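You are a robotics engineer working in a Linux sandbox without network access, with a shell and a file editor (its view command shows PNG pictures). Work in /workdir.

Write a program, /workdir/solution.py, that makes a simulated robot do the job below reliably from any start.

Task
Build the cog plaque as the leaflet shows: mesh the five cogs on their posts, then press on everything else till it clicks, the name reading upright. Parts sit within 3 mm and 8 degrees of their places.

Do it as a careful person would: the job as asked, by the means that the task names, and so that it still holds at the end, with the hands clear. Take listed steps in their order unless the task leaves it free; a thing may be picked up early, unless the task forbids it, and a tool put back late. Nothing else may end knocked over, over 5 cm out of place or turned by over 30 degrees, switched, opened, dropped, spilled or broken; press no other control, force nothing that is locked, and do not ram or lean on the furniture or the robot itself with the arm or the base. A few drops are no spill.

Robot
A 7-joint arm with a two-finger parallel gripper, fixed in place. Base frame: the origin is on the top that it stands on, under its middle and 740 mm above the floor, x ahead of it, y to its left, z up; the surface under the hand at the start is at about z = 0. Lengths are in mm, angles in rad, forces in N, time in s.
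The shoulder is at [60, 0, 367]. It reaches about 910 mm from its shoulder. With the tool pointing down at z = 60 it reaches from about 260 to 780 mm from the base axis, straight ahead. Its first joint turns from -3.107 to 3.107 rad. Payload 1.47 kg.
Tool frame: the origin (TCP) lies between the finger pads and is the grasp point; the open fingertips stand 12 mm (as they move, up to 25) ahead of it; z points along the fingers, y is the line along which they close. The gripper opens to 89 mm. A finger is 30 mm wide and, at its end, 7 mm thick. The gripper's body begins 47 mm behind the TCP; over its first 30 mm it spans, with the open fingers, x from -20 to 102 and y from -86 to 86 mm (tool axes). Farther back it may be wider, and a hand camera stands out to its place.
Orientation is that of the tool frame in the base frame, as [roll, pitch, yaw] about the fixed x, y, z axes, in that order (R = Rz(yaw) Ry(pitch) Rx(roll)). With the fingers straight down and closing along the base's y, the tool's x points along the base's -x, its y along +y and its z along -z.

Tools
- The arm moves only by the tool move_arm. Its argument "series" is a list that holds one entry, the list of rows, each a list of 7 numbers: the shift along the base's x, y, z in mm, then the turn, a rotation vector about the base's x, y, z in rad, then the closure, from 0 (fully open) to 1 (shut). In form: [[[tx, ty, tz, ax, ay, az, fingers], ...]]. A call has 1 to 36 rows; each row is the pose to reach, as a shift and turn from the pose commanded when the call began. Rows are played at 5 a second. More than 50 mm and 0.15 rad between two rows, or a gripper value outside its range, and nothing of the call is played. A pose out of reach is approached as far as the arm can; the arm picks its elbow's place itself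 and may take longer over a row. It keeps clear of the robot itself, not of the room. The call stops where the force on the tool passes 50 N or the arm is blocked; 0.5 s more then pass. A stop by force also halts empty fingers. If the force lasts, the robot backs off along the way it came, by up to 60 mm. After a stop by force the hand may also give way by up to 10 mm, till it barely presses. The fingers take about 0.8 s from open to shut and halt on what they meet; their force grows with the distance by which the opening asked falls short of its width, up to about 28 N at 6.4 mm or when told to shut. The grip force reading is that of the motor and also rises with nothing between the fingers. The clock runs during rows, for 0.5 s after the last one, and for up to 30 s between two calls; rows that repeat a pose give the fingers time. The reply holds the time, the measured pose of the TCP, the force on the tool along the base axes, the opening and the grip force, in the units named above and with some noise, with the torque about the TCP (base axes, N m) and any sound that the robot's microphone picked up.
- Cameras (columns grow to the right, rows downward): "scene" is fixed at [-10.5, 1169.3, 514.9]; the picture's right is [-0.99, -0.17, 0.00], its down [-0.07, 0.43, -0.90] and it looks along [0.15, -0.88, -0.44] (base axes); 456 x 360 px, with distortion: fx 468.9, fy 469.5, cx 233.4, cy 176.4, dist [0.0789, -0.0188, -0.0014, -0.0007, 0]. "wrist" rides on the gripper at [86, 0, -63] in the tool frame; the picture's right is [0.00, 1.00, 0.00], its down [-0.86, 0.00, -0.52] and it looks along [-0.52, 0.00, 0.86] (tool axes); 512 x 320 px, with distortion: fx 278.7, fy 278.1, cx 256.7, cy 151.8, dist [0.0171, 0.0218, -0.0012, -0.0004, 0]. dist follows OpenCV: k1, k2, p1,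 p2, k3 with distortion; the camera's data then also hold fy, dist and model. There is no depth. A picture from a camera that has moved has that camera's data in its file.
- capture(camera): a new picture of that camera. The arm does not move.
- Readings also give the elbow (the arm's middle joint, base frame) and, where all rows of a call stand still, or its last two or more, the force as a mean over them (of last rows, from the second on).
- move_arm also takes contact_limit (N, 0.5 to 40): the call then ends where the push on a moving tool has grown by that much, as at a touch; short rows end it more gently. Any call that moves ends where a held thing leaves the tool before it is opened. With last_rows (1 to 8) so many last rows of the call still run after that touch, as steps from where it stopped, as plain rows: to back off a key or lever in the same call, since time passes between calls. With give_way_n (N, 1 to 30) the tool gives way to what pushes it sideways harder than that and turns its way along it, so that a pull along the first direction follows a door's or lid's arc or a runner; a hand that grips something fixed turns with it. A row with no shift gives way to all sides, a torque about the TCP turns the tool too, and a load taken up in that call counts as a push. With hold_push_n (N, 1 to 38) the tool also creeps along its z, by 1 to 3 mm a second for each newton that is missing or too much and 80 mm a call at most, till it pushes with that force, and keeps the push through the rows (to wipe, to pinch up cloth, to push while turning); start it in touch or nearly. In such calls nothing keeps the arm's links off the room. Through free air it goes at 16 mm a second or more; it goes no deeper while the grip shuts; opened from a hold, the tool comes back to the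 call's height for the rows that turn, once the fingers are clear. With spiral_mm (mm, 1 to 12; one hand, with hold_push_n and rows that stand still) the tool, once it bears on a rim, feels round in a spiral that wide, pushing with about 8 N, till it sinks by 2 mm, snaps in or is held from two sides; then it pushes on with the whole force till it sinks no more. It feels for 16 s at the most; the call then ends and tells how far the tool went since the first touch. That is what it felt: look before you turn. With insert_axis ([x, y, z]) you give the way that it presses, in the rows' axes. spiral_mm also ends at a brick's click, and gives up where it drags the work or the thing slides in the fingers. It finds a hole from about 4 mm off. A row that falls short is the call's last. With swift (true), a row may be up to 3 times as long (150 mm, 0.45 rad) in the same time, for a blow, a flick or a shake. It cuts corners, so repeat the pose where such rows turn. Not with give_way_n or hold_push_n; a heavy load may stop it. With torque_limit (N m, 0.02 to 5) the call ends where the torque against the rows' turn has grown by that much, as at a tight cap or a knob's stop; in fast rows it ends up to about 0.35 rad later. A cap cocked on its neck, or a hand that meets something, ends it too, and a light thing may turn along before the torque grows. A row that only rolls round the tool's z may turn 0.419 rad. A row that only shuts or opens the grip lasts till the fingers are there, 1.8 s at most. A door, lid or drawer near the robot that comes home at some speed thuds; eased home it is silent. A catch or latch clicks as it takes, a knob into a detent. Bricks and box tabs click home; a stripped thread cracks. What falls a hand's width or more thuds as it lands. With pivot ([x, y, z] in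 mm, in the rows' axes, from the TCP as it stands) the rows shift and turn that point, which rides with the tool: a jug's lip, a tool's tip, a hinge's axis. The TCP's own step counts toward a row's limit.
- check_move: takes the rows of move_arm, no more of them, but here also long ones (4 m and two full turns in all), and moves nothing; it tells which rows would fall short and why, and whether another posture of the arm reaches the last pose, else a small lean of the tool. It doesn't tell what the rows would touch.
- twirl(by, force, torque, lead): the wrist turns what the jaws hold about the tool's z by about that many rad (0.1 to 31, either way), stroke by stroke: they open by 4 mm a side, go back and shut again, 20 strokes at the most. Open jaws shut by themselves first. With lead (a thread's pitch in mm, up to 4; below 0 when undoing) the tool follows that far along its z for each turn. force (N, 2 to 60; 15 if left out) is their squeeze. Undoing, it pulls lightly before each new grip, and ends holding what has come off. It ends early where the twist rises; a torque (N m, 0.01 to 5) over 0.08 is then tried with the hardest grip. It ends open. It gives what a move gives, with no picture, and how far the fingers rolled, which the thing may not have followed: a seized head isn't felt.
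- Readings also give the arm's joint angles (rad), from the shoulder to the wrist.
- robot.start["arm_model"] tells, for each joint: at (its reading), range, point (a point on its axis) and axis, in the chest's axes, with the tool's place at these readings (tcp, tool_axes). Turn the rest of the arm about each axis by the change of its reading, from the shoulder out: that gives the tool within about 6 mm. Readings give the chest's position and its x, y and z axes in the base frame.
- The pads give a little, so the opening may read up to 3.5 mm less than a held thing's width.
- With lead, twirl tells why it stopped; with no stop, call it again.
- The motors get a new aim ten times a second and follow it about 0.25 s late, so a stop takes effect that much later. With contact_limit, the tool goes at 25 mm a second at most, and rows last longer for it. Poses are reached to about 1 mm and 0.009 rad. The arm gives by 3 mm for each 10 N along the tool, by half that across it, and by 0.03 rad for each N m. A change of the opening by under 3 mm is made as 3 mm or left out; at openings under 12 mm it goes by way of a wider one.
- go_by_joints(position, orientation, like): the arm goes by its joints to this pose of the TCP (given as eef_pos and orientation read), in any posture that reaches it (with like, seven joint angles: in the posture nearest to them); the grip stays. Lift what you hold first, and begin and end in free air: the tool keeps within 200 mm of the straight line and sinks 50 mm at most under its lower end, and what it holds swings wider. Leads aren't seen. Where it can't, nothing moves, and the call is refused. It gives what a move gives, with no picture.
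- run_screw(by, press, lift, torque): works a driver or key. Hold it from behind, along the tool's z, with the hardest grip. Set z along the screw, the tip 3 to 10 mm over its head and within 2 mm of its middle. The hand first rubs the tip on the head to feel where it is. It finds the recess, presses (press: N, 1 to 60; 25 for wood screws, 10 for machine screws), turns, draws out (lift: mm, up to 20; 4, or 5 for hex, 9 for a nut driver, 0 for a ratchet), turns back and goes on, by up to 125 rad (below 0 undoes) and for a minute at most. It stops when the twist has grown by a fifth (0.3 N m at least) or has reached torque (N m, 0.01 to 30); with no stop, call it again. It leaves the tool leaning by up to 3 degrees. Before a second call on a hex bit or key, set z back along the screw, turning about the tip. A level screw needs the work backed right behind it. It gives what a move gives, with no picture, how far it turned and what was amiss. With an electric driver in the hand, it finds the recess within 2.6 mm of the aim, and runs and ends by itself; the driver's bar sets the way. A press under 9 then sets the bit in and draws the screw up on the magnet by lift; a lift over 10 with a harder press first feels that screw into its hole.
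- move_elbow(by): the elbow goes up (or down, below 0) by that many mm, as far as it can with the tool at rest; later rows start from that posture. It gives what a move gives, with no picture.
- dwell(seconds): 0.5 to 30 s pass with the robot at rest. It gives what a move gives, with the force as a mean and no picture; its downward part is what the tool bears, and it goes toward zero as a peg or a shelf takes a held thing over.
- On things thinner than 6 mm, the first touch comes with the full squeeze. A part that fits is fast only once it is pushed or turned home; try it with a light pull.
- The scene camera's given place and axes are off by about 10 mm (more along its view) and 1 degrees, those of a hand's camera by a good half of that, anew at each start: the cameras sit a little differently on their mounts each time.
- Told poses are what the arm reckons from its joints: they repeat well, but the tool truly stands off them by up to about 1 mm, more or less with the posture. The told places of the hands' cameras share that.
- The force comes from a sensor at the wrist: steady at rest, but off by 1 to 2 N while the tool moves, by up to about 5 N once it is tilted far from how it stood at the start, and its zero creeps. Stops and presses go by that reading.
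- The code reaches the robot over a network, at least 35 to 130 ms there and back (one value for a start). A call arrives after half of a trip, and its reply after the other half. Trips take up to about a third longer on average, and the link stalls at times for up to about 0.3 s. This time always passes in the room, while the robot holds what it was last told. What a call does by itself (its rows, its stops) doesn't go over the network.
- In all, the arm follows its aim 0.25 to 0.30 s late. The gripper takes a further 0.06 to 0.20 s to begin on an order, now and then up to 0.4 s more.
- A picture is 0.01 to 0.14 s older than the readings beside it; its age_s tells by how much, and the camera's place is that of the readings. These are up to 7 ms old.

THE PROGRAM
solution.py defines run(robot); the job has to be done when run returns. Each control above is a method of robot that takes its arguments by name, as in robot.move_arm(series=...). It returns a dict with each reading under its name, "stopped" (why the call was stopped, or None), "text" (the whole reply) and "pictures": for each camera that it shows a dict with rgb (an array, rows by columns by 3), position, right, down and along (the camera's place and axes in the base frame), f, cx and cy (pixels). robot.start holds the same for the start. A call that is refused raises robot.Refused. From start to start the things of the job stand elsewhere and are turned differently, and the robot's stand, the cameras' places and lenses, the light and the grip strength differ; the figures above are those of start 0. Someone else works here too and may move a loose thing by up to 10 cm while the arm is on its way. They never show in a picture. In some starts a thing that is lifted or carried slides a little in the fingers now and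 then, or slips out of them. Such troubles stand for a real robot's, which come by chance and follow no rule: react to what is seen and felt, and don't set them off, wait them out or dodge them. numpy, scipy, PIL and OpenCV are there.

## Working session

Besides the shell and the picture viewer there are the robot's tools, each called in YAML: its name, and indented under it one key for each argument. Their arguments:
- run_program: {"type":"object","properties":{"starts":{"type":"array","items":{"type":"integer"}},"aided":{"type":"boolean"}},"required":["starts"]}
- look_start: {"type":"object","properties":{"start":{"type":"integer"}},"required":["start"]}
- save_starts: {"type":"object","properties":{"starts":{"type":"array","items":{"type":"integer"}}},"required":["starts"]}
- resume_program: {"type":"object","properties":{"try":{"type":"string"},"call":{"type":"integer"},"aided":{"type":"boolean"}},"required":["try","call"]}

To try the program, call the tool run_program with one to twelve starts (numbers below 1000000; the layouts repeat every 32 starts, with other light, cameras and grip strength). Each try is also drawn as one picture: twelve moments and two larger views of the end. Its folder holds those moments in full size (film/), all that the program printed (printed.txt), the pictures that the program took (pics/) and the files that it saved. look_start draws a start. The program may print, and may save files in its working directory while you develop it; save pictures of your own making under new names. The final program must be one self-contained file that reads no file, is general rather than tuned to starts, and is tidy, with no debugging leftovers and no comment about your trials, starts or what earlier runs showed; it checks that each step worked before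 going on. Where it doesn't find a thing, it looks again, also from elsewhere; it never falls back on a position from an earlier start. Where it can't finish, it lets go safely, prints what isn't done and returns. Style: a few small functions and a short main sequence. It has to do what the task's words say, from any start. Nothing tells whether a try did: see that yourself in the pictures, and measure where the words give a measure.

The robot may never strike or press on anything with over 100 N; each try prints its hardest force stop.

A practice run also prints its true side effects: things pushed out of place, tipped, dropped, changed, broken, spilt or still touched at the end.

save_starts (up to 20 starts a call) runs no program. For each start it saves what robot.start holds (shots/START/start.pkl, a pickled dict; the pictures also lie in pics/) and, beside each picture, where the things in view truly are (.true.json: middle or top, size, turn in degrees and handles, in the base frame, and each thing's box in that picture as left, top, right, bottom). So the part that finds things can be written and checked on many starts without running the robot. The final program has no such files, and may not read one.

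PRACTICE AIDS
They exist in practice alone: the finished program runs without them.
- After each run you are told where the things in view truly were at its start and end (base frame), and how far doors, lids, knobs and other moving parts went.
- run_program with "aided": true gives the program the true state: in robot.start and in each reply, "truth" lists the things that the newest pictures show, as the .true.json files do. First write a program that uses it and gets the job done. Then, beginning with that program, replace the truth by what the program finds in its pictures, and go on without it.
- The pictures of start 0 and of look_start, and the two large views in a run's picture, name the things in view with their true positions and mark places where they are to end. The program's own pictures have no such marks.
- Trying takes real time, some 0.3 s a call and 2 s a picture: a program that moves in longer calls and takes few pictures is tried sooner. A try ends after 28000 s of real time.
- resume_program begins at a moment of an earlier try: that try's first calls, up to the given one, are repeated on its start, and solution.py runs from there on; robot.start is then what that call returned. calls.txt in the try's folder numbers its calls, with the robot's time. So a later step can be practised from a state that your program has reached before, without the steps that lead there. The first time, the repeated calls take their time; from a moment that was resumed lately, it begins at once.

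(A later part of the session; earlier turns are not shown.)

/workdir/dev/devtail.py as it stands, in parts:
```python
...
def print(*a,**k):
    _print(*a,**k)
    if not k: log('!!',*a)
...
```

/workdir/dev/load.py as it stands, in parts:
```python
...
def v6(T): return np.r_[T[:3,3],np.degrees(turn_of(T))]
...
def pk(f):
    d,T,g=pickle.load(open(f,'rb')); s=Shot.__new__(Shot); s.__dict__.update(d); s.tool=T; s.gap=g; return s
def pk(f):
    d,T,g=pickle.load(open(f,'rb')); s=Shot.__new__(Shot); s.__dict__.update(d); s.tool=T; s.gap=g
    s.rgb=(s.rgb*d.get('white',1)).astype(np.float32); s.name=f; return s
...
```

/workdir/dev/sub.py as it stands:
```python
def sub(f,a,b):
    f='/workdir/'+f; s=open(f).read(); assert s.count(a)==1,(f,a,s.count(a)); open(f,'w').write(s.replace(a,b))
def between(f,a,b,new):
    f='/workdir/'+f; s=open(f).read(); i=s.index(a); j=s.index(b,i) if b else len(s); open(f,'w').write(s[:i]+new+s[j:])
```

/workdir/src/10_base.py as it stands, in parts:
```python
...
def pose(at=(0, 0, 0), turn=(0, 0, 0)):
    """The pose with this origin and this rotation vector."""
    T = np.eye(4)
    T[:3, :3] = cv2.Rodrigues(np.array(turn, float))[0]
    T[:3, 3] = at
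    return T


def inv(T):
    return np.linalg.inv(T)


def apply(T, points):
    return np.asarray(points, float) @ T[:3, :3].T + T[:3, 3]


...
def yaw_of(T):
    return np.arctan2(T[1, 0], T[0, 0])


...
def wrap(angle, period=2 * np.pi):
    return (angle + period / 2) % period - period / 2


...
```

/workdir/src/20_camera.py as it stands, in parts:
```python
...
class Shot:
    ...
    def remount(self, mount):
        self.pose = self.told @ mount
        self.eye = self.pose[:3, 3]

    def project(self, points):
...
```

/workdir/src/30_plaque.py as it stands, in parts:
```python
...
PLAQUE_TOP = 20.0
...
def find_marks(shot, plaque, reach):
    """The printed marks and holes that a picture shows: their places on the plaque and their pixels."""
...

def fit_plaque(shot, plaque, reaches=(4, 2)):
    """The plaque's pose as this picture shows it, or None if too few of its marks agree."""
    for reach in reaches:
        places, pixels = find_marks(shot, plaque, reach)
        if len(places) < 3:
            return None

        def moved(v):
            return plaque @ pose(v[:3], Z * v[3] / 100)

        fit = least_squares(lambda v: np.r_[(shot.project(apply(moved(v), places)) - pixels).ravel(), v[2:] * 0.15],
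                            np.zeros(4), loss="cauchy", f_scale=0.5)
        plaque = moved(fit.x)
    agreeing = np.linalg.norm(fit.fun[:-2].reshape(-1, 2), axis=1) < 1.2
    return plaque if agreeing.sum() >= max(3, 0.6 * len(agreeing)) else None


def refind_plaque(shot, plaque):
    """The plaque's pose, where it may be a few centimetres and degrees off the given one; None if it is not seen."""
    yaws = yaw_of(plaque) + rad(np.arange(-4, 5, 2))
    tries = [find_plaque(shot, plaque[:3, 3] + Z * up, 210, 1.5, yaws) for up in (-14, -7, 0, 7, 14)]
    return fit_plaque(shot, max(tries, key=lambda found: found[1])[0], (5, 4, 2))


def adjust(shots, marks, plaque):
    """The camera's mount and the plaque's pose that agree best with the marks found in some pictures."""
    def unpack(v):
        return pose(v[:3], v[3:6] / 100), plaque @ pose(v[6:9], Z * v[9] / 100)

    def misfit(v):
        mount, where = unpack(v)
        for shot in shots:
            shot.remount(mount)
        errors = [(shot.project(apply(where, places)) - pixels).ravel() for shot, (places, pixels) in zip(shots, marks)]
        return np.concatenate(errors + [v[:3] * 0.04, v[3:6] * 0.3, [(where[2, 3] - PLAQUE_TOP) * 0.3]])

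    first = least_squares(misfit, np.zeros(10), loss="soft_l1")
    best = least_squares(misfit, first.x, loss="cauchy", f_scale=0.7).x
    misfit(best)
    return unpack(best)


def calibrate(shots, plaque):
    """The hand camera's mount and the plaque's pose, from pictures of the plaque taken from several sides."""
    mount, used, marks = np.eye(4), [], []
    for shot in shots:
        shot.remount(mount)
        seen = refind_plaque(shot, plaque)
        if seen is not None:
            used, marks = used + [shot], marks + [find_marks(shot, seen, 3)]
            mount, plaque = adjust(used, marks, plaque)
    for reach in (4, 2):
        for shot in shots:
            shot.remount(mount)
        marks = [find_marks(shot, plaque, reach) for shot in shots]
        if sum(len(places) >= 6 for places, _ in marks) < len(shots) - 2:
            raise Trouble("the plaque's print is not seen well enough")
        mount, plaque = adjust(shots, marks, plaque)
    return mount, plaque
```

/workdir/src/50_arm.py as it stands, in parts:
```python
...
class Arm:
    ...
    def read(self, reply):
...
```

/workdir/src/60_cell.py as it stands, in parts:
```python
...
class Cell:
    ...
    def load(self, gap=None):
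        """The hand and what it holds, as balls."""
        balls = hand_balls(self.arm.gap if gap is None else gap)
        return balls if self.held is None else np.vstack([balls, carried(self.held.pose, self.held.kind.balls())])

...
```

```bash
cd /workdir; cat > dev/t2.py <<'E'
exec(open('/workdir/dev/load.py').read())
r='023_start1'
shots=[pk(f'runs/{r}/p{n:03d}.pk') for n in range(2,8)]; plaque=shots[0].plaque
mount, used, marks = np.eye(4), [], []
for shot in shots:
    shot.remount(mount)
    seen = refind_plaque(shot, plaque)
    if seen is not None:
        used, marks = used + [shot], marks + [find_marks(shot, seen, 3)]
        mount, plaque = adjust(used, marks, plaque)
        print(v6(seen),len(marks[-1][0]),v6(mount),v6(plaque))
    else: print('none')
for reach in (4, 2):
    for shot in shots: shot.remount(mount)
    marks = [find_marks(shot, plaque, reach) for shot in shots]
    print([len(p) for p,_ in marks])
    mount, plaque = adjust(shots, marks, plaque); print(v6(mount),v6(plaque))
E
python dev/t2.py
```

```text
[278.65 270.29  24.91  -0.    -0.   -90.06] 14 [-0.01  0.    5.16  0.44 -0.03  0.  ] [280.5  270.37  20.08  -0.    -0.   -90.08]
[282.57 269.47  20.26  -0.    -0.   -90.18] 15 [   0.65 -135.58    5.19    0.39   -0.08   -0.8 ] [416.91 269.81  20.05   0.     0.   -89.33]
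none
none
none
none
[14, 15, 0, 0, 0, 0]
[   0.67 -135.11    5.19    0.39   -0.07   -0.79] [416.45 269.77  20.05   0.     0.   -89.34]
[14, 15, 0, 0, 0, 0]
[   0.66 -136.14    5.19    0.39   -0.07   -0.79] [417.47 269.78  20.05   0.     0.   -89.34]
```

```bash
cd /workdir; python - <<'E'
exec(open('/workdir/dev/sub.py').read())
between('src/30_plaque.py','def adjust','def calibrate','''def adjust(shots, marks, plaque):
    """The camera's mount and the plaque's pose that agree best with the marks found in some pictures."""
    def unpack(v):
        return pose(v[:3], v[3:6] / 100), plaque @ pose(v[6:9], Z * v[9] / 100)

    def misfit(v, scale):
        mount, where = unpack(v)
        for shot in shots:
            shot.remount(mount)
        errors = [(shot.project(apply(where, places)) - pixels).ravel() for shot, (places, pixels) in zip(shots, marks)]
        return np.r_[tempered(np.concatenate(errors), scale), v[:3] * 0.06, v[3:6] * 0.4, (where[2, 3] - PLAQUE_TOP) * 0.3]

    best = np.zeros(10)
    for scale in (20, 3, 0.7):
        best = least_squares(misfit, best, args=[scale]).x
    return unpack(best)


''')
sub('src/30_plaque.py','def fit_plaque(','''def tempered(errors, scale):
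    """Errors as a fit should weigh them: those far beyond the scale count less."""
    return np.sign(errors) * scale * np.sqrt(np.log1p((errors / scale) ** 2))


def fit_plaque(''')
sub('src/30_plaque.py','''        mount, plaque = adjust(shots, marks, plaque)
    return mount''','''        mount, plaque = adjust(shots, marks, plaque)
    return mount''')
E
cat >> dev/load.py <<'E'
import os
DATA=[os.path.basename(os.path.dirname(f)) for f in sorted(glob.glob('/workdir/runs/02[0-3]*/data.pk'))]
def data(run): return pickle.load(open(f'/workdir/runs/{run}/data.pk','rb'))
def shot_of(run,n): return pk(f'/workdir/runs/{run}/p{n:03d}.pk')
def pmap(f,items):
    import multiprocessing as mp
    cv2.setNumThreads(1)
    with mp.Pool(2) as p: return p.map(f,items,1)
E
sed -i '1s/^/import os\nos.environ["OMP_NUM_THREADS"]="1"; os.environ["OPENBLAS_NUM_THREADS"]="1"\n/' dev/load.py
cat > dev/t2.py <<'E'
exec(open('/workdir/dev/load.py').read())
import dev.truth as tr
def f(r):
    shots=[shot_of(r,n) for n in range(2,8)]; t=time.time()
    try: m,p=calibrate(shots,shots[0].plaque)
    except Trouble as e: return r,e
    P=tr.plaque(int(r.split('start')[1])%32)
    for s in shots: s.remount(m)
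    M=[find_marks(s,p,2) for s in shots]; e=np.concatenate([np.linalg.norm(s.project(apply(p,a))-b,axis=1) for s,(a,b) in zip(shots,M)])
    return r,v6(m).round(1),(p[:3,3]-[*P[:2],20]).round(1),round(np.degrees(wrap(yaw_of(p)-P[2])),2),[len(a) for a,b in M],np.median(e).round(2),round(time.time()-t,1)
for o in pmap(f,DATA): print(*o)
E
PYTHONPATH=/workdir python dev/t2.py
```

```text
Traceback (most recent call last):
  File "/workdir/dev/t2.py", line 1, in <module>
    exec(open('/workdir/dev/load.py').read())
    ~~~~^^^^^^^^^^^^^^^^^^^^^^^^^^^^^^^^^^^^^
  File "<string>", line 6, in <module>
  File "/workdir/src/10_base.py", line 11, in <module>
    import cv2
ModuleNotFoundError: No module named 'cv2'
```

```bash
cd /workdir; sed -i 's/^import dev.truth as tr/import truth as tr/' dev/t2.py; python dev/t2.py
```

```text
020_start2 [ 2.2  0.9 -1.2  0.3  0.4  0.4] [1.3 0.5 0.3] -0.11 [14, 17, 4, 14, 12, 15] 0.25 4.9
021_start10 [ 0.4 -4.8 -5.1  0.4 -0.  -0.5] [-0.  -1.1  0. ] 0.07 [16, 17, 5, 14, 14, 15] 0.19 4.4
021_start11 [ 2.2  7.3  5.7 -0.6  0.1  0.2] [-1.7 -0.2 -0.3] 0.07 [14, 15, 4, 14, 12, 13] 0.19 4.2
021_start12 [ 4.3  1.9 -8.1  0.1  0.1 -0.3] [-0.6  2.4  0.9] 0.04 [16, 17, 9, 14, 12, 15] 0.23 5.2
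021_start13 [ -7.1   1.6 -15.    0.5  -0.3   0.5] [ 0.6  0.3 -0. ] -0.11 [17, 17, 16, 14, 14, 15] 0.3 4.5
021_start14 [-3.4  2.3 -6.8  0.2  0.5  0.5] [1.1 0.4 1. ] 0.01 [17, 17, 12, 14, 12, 15] 0.23 4.4
021_start3 [ 1.6 -4.9 -4.1 -0.3  0.3  0.2] [ 1.6  1.4 -0.6] 0.14 [17, 17, 5, 14, 12, 15] 0.37 5.3
021_start4 [ 3.1  2.8  2.7  0.1 -0.6 -0.7] [-1.  -0.8 -0.2] 0.05 [14, 16, 5, 14, 12, 14] 0.19 4.2
021_start5 [-0.9  1.2  5.8 -0.3 -0.7 -0.2] [-2.3  0.6  0.5] 0.13 [14, 15, 5, 13, 12, 13] 0.26 4.9
021_start6 [ 1.6 -6.9 -0.1  0.6  0.6 -0.5] [-1.   1.2 -0.5] -0.0 [16, 17, 5, 14, 14, 15] 0.34 5.6
021_start7 [ 6.6 -1.1 -4.1 -0.2  0.3 -0.1] [0.4 0.2 0.5] -0.11 [16, 17, 5, 14, 12, 15] 0.26 7.0
021_start8 [-2.1 -5.9 -9.8 -0.2 -0.1  0.5] [-0.3  1.3 -0.1] -0.05 [16, 17, 9, 14, 13, 15] 0.22 6.1
021_start9 [ 0.3  0.5  4.1 -0.2  0.5 -0.2] [-0.6 -0.  -0.7] 0.16 [14, 15, 5, 14, 12, 14] 0.3 4.6
022_start15 [-3.8  2.1 -4.  -0.   0.1  0.5] [ 0.7  2.2 -1.7] -0.17 [17, 17, 9, 14, 13, 15] 0.38 4.8
022_start16 [-4.3 -1.6 -0.   0.2 -0.2 -0.2] [-0.8  1.1 -0.8] -0.14 [14, 17, 4, 14, 14, 14] 0.19 4.4
022_start17 [ 1.1 -0.1  6.4 -0.2 -0.7  0.2] [-0.3 -1.  -0.3] 0.03 [14, 15, 5, 13, 12, 14] 0.3 4.1
022_start18 [-3.7 -1.5  2.4 -0.5  0.7 -0.3] [-1.  -1.6 -0.6] -0.06 [15, 15, 5, 14, 13, 14] 0.23 4.0
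022_start19 [ 3.8  7.9 -8.9 -0.6  0.6 -0.1] [ 0.2 -1.8 -0.1] 0.07 [15, 16, 14, 14, 12, 14] 0.25 4.4
022_start20 [  0.7   9.7 -10.3  -0.1   0.2   0.1] [ 0.9  2.1 -1.1] 0.12 [15, 16, 14, 14, 12, 14] 0.27 4.5
022_start21 [ 2.9  3.2  2.6  0.  -0.2  0.5] [-1.2  1.7  0.4] -0.04 [14, 16, 5, 14, 12, 14] 0.2 4.2
022_start22 [ 6.2  1.9  1.   0.2 -0.4  0.6] [ 0.6  1.1 -0.3] 0.08 [14, 17, 6, 14, 12, 14] 0.16 4.1
022_start23 [ 1.9  2.5  0.6 -0.5  0.2 -0.1] [-0.9  0.1 -0.6] 0.08 [15, 16, 5, 14, 12, 14] 0.21 4.1
022_start24 [ 4.3 -0.6  2.6 -0.1 -0.3 -0.4] [-0.4 -1.3 -1.3] -0.13 [15, 15, 5, 14, 12, 14] 0.24 4.1
022_start25 [ 5.7 -2.6  3.1  0.1 -0.6  0.2] [ 0.3 -1.8  0.1] 0.01 [14, 15, 5, 14, 12, 15] 0.21 4.0
022_start26 [-2.8 -1.4  8.6 -0.2  1.2 -0.1] [ 0.4  0.2 -5.3] -0.19 [15, 15, 5, 14, 12, 14] 0.35 4.3
023_start1 [-3.1  3.   4.3  0.5 -0.  -0.8] [-0.3 -1.4  0.7] 0.6 [14, 15, 5, 13, 14, 13] 0.41 4.5
023_start27 [ -4.   -2.8 -15.4   0.8  -0.2  -0.1] [-0.4  2.4 -2.5] -0.55 [17, 13, 9, 14, 14, 16] 0.4 4.4
023_start28 [ 8.1  2.2 11.4 -0.5 -0.2 -0.5] [-1.2 -0.2 -0.8] 0.12 [14, 15, 5, 13, 12, 14] 0.2 4.4
023_start29 [ 1.5  7.3  5.4 -0.3 -0.1  0.2] [-1.9  0.2 -0.2] -0.04 [14, 14, 5, 13, 12, 14] 0.27 4.4
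023_start30 [ 0.   1.3  2.9 -0.1  0.1  0.2] [-1.2 -1.1 -0. ] 0.04 [14, 15, 5, 14, 12, 14] 0.28 4.5
023_start31 [ 0.2  1.  -8.5  0.4  0.6 -0.2] [ 0.6 -0.1 -0.4] 0.09 [16, 17, 15, 14, 13, 15] 0.24 4.3
```

```bash
cd /workdir; cat > dev/t2.py <<'E'
exec(open('/workdir/dev/load.py').read())
for r in ('022_start26','023_start27','022_start15','022_start25'):
    shots=[shot_of(r,n) for n in range(2,8)]
    m,p=calibrate(shots,shots[0].plaque); print(r,v6(m),v6(p))
    for s in shots:
        s.remount(m); a,b=find_marks(s,p,2); e=s.project(apply(p,a))-b
        f=fit_plaque(s,p)
        print('  ',len(a),np.median(np.linalg.norm(e,axis=1)).round(2),s.joints,apply(inv(p),s.eye).round(),s.pose[:3,2]@p[:3,:3], None if f is None else v6(inv(p)@f)[[0,1,2,5]])
E
python dev/t2.py
```

```text
022_start26 [-2.8  -1.37  8.57 -0.23  1.23 -0.14] [279.44 275.24  14.73  -0.    -0.   -90.19]
   15 0.22 [ 1.35  0.09 -0.02  2.57 -1.04  0.62  2.24] [-82. -18. 227.] [ 0.03 -0.   -1.  ] [ 0.21 -0.01 -0.12  0.08]
   15 0.33 [ 1.06 -0.38  0.04  3.06 -1.21  0.5   2.2 ] [ 67. -16. 226.] [ 0.02 -0.   -1.  ] [-0.24 -0.09 -0.11  0.07]
   5 0.33 [ 0.96  0.04 -0.07  2.65 -0.01  0.46  0.91] [ -8.  86. 177.] [ 0.03 -0.52 -0.85] [-0.02 -0.53 -0.32 -0.04]
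   14 0.48 [ 0.94 -0.07 -0.06  2.73  0.17  0.4  -0.83] [-79.  -3. 203.] [ 0.43  0.02 -0.9 ] [-0.21  0.23  0.   -0.17]
   12 0.42 [ 0.84  0.02  0.1   2.57 -0.11  0.64  2.6 ] [ 71.   2. 204.] [-0.42 -0.02 -0.91] [ 0.33 -0.2  -0.05 -0.05]
   14 0.3 [ 0.75 -0.02  0.17  2.68  0.01  0.48 -2.58] [ 29. -85. 185.] [-0.2   0.48 -0.85] [ 0.02  0.24 -0.07 -0.04]
023_start27 [ -3.96  -2.78 -15.42   0.83  -0.2   -0.1 ] [278.6  277.36  17.51  -0.    -0.   -90.55]
   17 0.39 [ 1.32  0.06  0.04  2.6  -1.04  0.63  2.28] [-74. -29. 244.] [-0.    0.02 -1.  ] [ 0.36  0.03 -0.3   0.02]
   13 0.33 [ 1.3  -0.29  0.06  2.97 -0.89  0.7   2.38] [ 69. -45. 244.] [-0.    0.01 -1.  ] [ 0.19 -0.01  0.03  0.03]
   9 0.37 [ 0.97 -0.   -0.05  2.7  -0.01  0.44  0.93] [ -1.  85. 191.] [ 0.   -0.5  -0.87] [-0.48  0.08 -0.09  0.19]
   14 0.37 [ 0.89 -0.11  0.01  2.78  0.17  0.4  -0.82] [-80. -18. 219.] [ 0.41 -0.   -0.91] [-0.26 -0.03  0.02  0.03]
   14 0.52 [ 0.66 -0.02  0.29  2.62 -0.1   0.64  2.6 ] [ 89.  -8. 219.] [-0.41 -0.   -0.91] [-0.33 -0.03  0.32  0.03]
   16 0.46 [ 0.78 -0.06  0.16  2.73  0.02  0.48 -2.57] [  44. -108.  199.] [-0.17  0.47 -0.87] [ 0.26  0.04 -0.05 -0.02]
022_start15 [-3.84  2.06 -4.04 -0.03  0.09  0.54] [279.68 327.17  18.28  -0.    -0.   -90.17]
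   17 0.25 [ 1.31  0.2   0.05  2.42 -0.99  0.66  2.21] [-79. -19. 235.] [ 0. -0. -1.] [-0.18 -0.01  0.24  0.01]
   17 0.48 [ 1.2  -0.21 -0.01  2.91 -1.2   0.55  2.27] [ 72. -18. 236.] [ 0. -0. -1.] [-0.44 -0.04 -0.31 -0.02]
   9 0.39 [ 0.93  0.14  0.04  2.52 -0.02  0.49  0.98] [ -4.  92. 185.] [ 0.01 -0.51 -0.86] [ 0.25 -0.13 -0.21  0.07]
   14 0.36 [ 0.76  0.04  0.19  2.6   0.13  0.42 -0.73] [-77.  -2. 212.] [ 0.43  0.   -0.9 ] [ 0.06  0.16 -0.08 -0.07]
   13 0.4 [ 0.95  0.13  0.04  2.44 -0.1   0.67  2.65] [ 78.   6. 212.] [-0.42 -0.   -0.91] [ 0.33 -0.16  0.03 -0.03]
   15 0.41 [ 0.87  0.09  0.12  2.55 -0.02  0.51 -2.49] [ 37. -85. 194.] [-0.18  0.48 -0.86] [-0.    0.09  0.04  0.  ]
022_start25 [ 5.7  -2.59  3.08  0.07 -0.59  0.17] [279.26 273.15  20.09   0.     0.   -89.99]
   14 0.21 [ 1.34  0.07 -0.01  2.59 -1.05  0.62  2.25] [-71. -17. 226.] [-0.01  0.   -1.  ] [ 0.08 -0.04  0.07  0.03]
   15 0.17 [ 1.07 -0.41  0.04  3.09 -1.19  0.5   2.19] [ 80. -17. 227.] [-0.01  0.   -1.  ] [-0.01  0.06 -0.25  0.03]
   5 0.21 [ 0.92  0.02 -0.02  2.67 -0.    0.45  0.9 ] [  4.  89. 176.] [-0.01 -0.51 -0.86] [-0.03  0.08 -0.08 -0.12]
   14 0.3 [ 0.93 -0.08 -0.04  2.75  0.17  0.4  -0.84] [-80.   4. 202.] [ 0.42 -0.01 -0.91] [-0.23 -0.15  0.5  -0.05]
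   12 0.17 [ 0.78  0.01  0.15  2.59 -0.11  0.64  2.59] [ 76.  -7. 202.] [-0.42  0.01 -0.91] [-0.04  0.11 -0.17  0.  ]
   15 0.32 [ 0.76 -0.03  0.16  2.69  0.02  0.48 -2.58] [ 25. -92. 184.] [-0.16  0.48 -0.86] [-0.11  0.04 -0.02  0.02]
```

```bash
cd /workdir; wc -l src/*; cat src/10_base.py src/20_camera.py src/30_plaque.py
```

```text
   73 src/10_base.py
   65 src/20_camera.py
  148 src/30_plaque.py
   93 src/40_room.py
  134 src/45_parts.py
  146 src/47_fit.py
  154 src/50_arm.py
  155 src/60_cell.py
   81 src/70_find.py
  126 src/72_locate.py
  131 src/75_plan.py
  212 src/80_act.py
   78 src/85_main.py
 1596 total
"""Build the cog plaque: five meshed cogs, crank knob, rose caps, pearl pins, dial and name plate.

Lengths are in mm. A pose is a 4x4 matrix. The plaque's frame has its origin in the middle of its
face, x to the reader's right and y towards the leaflet. A part's frame has its origin in the middle
of its foot and z along its axis.
"""
from dataclasses import dataclass
from functools import cache
from itertools import product

import cv2
import numpy as np
from scipy import ndimage
from scipy.linalg import block_diag
from scipy.optimize import least_squares
from scipy.spatial.transform import Rotation

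X, Y, Z = np.eye(3)
rad = np.radians


class Trouble(Exception):
    """A step did not work out."""


# ---------------------------------------------------------------- poses

def pose(at=(0, 0, 0), turn=(0, 0, 0)):
    """The pose with this origin and this rotation vector."""
    T = np.eye(4)
    T[:3, :3] = cv2.Rodrigues(np.array(turn, float))[0]
    T[:3, 3] = at
    return T


def inv(T):
    return np.linalg.inv(T)


def apply(T, points):
    return np.asarray(points, float) @ T[:3, :3].T + T[:3, 3]


def turn_of(T):
    return Rotation.from_matrix(T[..., :3, :3]).as_rotvec()


def yaw_of(T):
    return np.arctan2(T[1, 0], T[0, 0])


def shifted(T, by):
    """The pose moved along the base's axes."""
    return pose(by) @ T


def heading(angle):
    angle = np.asarray(angle, float)
    return np.stack([np.cos(angle), np.sin(angle), 0 * angle], -1)


def unit(v):
    return v / np.maximum(np.linalg.norm(v, axis=-1, keepdims=True), 1e-9)


def wrap(angle, period=2 * np.pi):
    return (angle + period / 2) % period - period / 2


def hand_pose(at, yaw, tilt=0.0):
    """Fingers down, the camera's side facing yaw; a tilt above 0 raises the camera's side."""
    return pose(at, Z * yaw) @ np.diag([1.0, -1, -1, 1]) @ pose(turn=Y * tilt)


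# ---------------------------------------------------------------- pictures

class Shot:
    """One picture and the camera that took it. mount is the correction of the camera's told pose."""

    def __init__(self, picture, mount=np.eye(4)):
        self.rgb = np.asarray(picture["rgb"]).astype(np.float32)
        axes = np.array([picture["right"], picture["down"], picture["along"]], float).T
        self.told = pose(picture["position"], Rotation.from_matrix(axes).as_rotvec())
        self.focal = np.array([picture["f"], picture.get("fy", picture["f"])])
        self.middle = np.array([picture["cx"], picture["cy"]])
        self.dist = np.array(picture.get("dist", np.zeros(5)), float)
        self.size = np.array(self.rgb.shape[1::-1])
        self.hidden, self.layers = np.zeros(self.rgb.shape[:2], np.uint8), {}
        self.remount(mount)

    def remount(self, mount):
        self.pose = self.told @ mount
        self.eye = self.pose[:3, 3]

    def project(self, points):
        c = (np.asarray(points, float) - self.eye) @ self.pose[:3, :3]
        depth = np.maximum(c[..., 2], 1.0)
        x, y = np.clip(c[..., 0] / depth, -2, 2), np.clip(c[..., 1] / depth, -2, 2)
        k1, k2, p1, p2, k3 = self.dist
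        r = x * x + y * y
        bounded = np.minimum(r, 1.5)
        gain = 1 + bounded * (k1 + bounded * (k2 + bounded * k3))
        return np.stack([x * gain + 2 * p1 * x * y + p2 * (r + 2 * x * x),
                         y * gain + 2 * p2 * x * y + p1 * (r + 2 * y * y)], -1) * self.focal + self.middle

    def sees(self, pixels, border=2):
        inside = ((pixels >= border) & (pixels <= self.size - 1 - border)).all(-1)
        at = np.clip(np.round(pixels), 0, self.size - 1).astype(int)
        return inside & (self.hidden[at[..., 1], at[..., 0]] == 0)

    def flatten(self, plane, half, step):
        """The picture as a map of a pose's xy plane (rows along y), and where that map is valid."""
        xs, ys = (np.arange(-round(h / step), round(h / step) + 1) * step for h in half)
        pixels = self.project(apply(plane, np.stack(np.broadcast_arrays(xs, ys[:, None], 0.0), -1)))
        return sample(self.rgb, pixels), self.sees(pixels)

    def grain(self, point):
        """The size of a pixel at this point."""
        return np.linalg.norm(point - self.eye) / self.focal[0]


def sample(image, pixels):
    return cv2.remap(image, pixels.astype(np.float32), None, cv2.INTER_LINEAR, borderMode=cv2.BORDER_REPLICATE)


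def blur(image, sigma):
    return cv2.GaussianBlur(image, (0, 0), sigma)


def peak(score):
    """The highest value of a map and its column and row, to a fraction of a cell."""
    _, best, _, (u, v) = cv2.minMaxLoc(score)
    at = np.array([u, v], float)
    if 0 < u < score.shape[1] - 1 and 0 < v < score.shape[0] - 1:
        for k, (low, high) in enumerate([score[v, [u - 1, u + 1]], score[[v - 1, v + 1], u]]):
            at[k] += 0.5 * (high - low) / max(2 * best - low - high, 1e-9)
    return best, at


# ---------------------------------------------------------------- the plaque

PLAQUE_HALF = (130, 85)
PLAQUE_TOP = 20.0
PAPER = np.array([1.03, 1, 0.84])
HOLES = [(-116, -70), (-116, 70), (116, 70), (116, -70)]
DIAL_AT, NAME_AT = (64.2, -52), (-14, -56)
MARKS = ([(x, y, 9) for x, y in HOLES] + [(x, y, 11) for x in (-97, 97) for y in (-72, 72)]
         + [(x, 66, 14) for x in (-66, -30, 6, 42, 72)] + [(*DIAL_AT, 22)]
         + [(x, y, 8) for x in (-41, 13) for y in (-45, -69)])


def draw_plaque(step=0.125, half=(160, 115)):
    """The red channel of the bare plaque on its mat, seen from above."""
    x = np.arange(-half[0], half[0] + step / 2, step, dtype=np.float32)[None, :]
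    y = np.arange(-half[1], half[1] + step / 2, step, dtype=np.float32)[:, None]
    face = np.where((abs(x) < PLAQUE_HALF[0]) & (abs(y) < PLAQUE_HALF[1]), 72, 100).astype(np.float32)
    face[(abs(x) < 102.5) & (abs(y) < 78.5)] = 220
    frame = np.maximum(abs(x) - 100.05, abs(y) - 76.05)
    face[(abs(wrap(x, 12)) / 5.6 + abs(wrap(y - 55, 16)) / 8 < 1) & (y > 47) & (frame < 0)] = 150
    face[abs(frame) < 0.75] = 120
    u, v = abs(x - NAME_AT[0]) - 27, abs(y - NAME_AT[1]) - 11
    face[abs(np.hypot(np.maximum(u, 0), np.maximum(v, 0)) - 2.9) < 0.3] = 130
    face[abs(np.hypot(x - DIAL_AT[0], y - DIAL_AT[1]) - 18.8) < 0.3] = 130
    face[np.hypot(abs(x) - HOLES[2][0], abs(y) - HOLES[2][1]) < 2.75] = 15
    return blur(face, 1.5)[::4, ::4]


FACE, FACE_STEP = draw_plaque(), 0.5


def detail(red, sigma):
    """An image without its slow changes of light."""
    level = np.log(red + 25)
    return blur(level, sigma / 4) - blur(level, sigma)


def find_plaque(shot, around, half, step, yaws=rad(np.arange(0, 360, 3))):
    """The pose at which the plaque fits a picture best, and how well, from -1 to 1."""
    plane = pose(around)
    rgb, valid = shot.flatten(plane, (half, half), step)
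    level = np.log(rgb[..., 0] + 25)
    seen = np.where(valid, level, np.median(level)) + np.random.default_rng(0).normal(0, 0.05, level.shape)
    model = blur(np.log(FACE + 25), 0.6 * step / FACE_STEP)
    n = round(170 / step)
    cells = np.stack(np.broadcast_arrays(np.arange(-n, n + 1), np.arange(-n, n + 1)[:, None], 0), -1)
    best = (-1, None)
    for yaw in yaws:
        local = apply(pose(turn=-Z * yaw), cells * step)[..., :2]
        pattern = sample(model, local / FACE_STEP + np.array(FACE.shape[::-1]) // 2)
        inside = (abs(local) < np.add(PLAQUE_HALF, 12)).all(-1)
        pattern = (pattern - pattern[inside].mean()) * inside
        window = inside.astype(np.float32)
        match, total, power = (cv2.matchTemplate(image.astype(np.float32), kernel, cv2.TM_CCORR)
                               for image, kernel in ((seen, pattern), (seen - 5, window), ((seen - 5) ** 2, window)))
        spread = np.sqrt(np.maximum(power - total ** 2 / window.sum(), 1) * (pattern ** 2).sum())
        score, at = peak((match / spread).astype(np.float32))
        if score > best[0]:
            best = (score, plane @ pose([*((at + n - round(half / step)) * step), 0], Z * yaw))
    return best[1], best[0]


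def find_marks(shot, plaque, reach):
    """The printed marks and holes that a picture shows: their places on the plaque and their pixels."""
    middle = np.array(FACE.shape[::-1]) // 2
    rgb, valid = shot.flatten(plaque, middle * FACE_STEP, FACE_STEP)
    seen = detail(rgb[..., 0], 5)
    places, pixels = [], []
    for x, y, half in MARKS:
        u, v = middle + np.round(np.array([x, y]) / FACE_STEP).astype(int)
        n, m = round(half / FACE_STEP), round((half + reach) / FACE_STEP)
        if not valid[v - n - 4:v + n + 5, u - n - 4:u + n + 5].all():
            continue
        place = np.array([*((np.array([u, v]) - middle) * FACE_STEP), 0])
        soft = 0.7 * shot.grain(apply(plaque, place)) / FACE_STEP
        pattern = detail(blur(FACE[v - n - 16:v + n + 17, u - n - 16:u + n + 17], soft), 5)[16:-16, 16:-16]
        score, at = peak(cv2.matchTemplate(seen[v - m:v + m + 1, u - m:u + m + 1], pattern, cv2.TM_CCOEFF_NORMED))
        if score > 0.68 and abs(at - (m - n)).max() < m - n:
            places.append(place)
            pixels.append(shot.project(apply(plaque, place + [*((at - (m - n)) * FACE_STEP), 0])))
    return np.reshape(places, (-1, 3)), np.reshape(pixels, (-1, 2))


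def tempered(errors, scale):
    """Errors as a fit should weigh them: those far beyond the scale count less."""
    return np.sign(errors) * scale * np.sqrt(np.log1p((errors / scale) ** 2))


def fit_plaque(shot, plaque, reaches=(4, 2)):
    """The plaque's pose as this picture shows it, or None if too few of its marks agree."""
    for reach in reaches:
        places, pixels = find_marks(shot, plaque, reach)
        if len(places) < 3:
            return None

        def moved(v):
            return plaque @ pose(v[:3], Z * v[3] / 100)

        fit = least_squares(lambda v: np.r_[(shot.project(apply(moved(v), places)) - pixels).ravel(), v[2:] * 0.15],
                            np.zeros(4), loss="cauchy", f_scale=0.5)
        plaque = moved(fit.x)
    agreeing = np.linalg.norm(fit.fun[:-2].reshape(-1, 2), axis=1) < 1.2
    return plaque if agreeing.sum() >= max(3, 0.6 * len(agreeing)) else None


def refind_plaque(shot, plaque):
    """The plaque's pose, where it may be a few centimetres and degrees off the given one; None if it is not seen."""
    yaws = yaw_of(plaque) + rad(np.arange(-4, 5, 2))
    tries = [find_plaque(shot, plaque[:3, 3] + Z * up, 210, 1.5, yaws) for up in (-14, -7, 0, 7, 14)]
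    return fit_plaque(shot, max(tries, key=lambda found: found[1])[0], (5, 4, 2))


def adjust(shots, marks, plaque):
    """The camera's mount and the plaque's pose that agree best with the marks found in some pictures."""
    def unpack(v):
        return pose(v[:3], v[3:6] / 100), plaque @ pose(v[6:9], Z * v[9] / 100)

    def misfit(v, scale):
        mount, where = unpack(v)
        for shot in shots:
            shot.remount(mount)
        errors = [(shot.project(apply(where, places)) - pixels).ravel() for shot, (places, pixels) in zip(shots, marks)]
        return np.r_[tempered(np.concatenate(errors), scale), v[:3] * 0.06, v[3:6] * 0.4, (where[2, 3] - PLAQUE_TOP) * 0.3]

    best = np.zeros(10)
    for scale in (20, 3, 0.7):
        best = least_squares(misfit, best, args=[scale]).x
    return unpack(best)


def calibrate(shots, plaque):
    """The hand camera's mount and the plaque's pose, from pictures of the plaque taken from several sides."""
    mount, used, marks = np.eye(4), [], []
    for shot in shots:
        shot.remount(mount)
        seen = refind_plaque(shot, plaque)
        if seen is not None:
            used, marks = used + [shot], marks + [find_marks(shot, seen, 3)]
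            mount, plaque = adjust(used, marks, plaque)
    for reach in (4, 2):
        for shot in shots:
            shot.remount(mount)
        marks = [find_marks(shot, plaque, reach) for shot in shots]
        if sum(len(places) >= 6 for places, _ in marks) < len(shots) - 2:
            raise Trouble("the plaque's print is not seen well enough")
        mount, plaque = adjust(shots, marks, plaque)
    return mount, plaque
```

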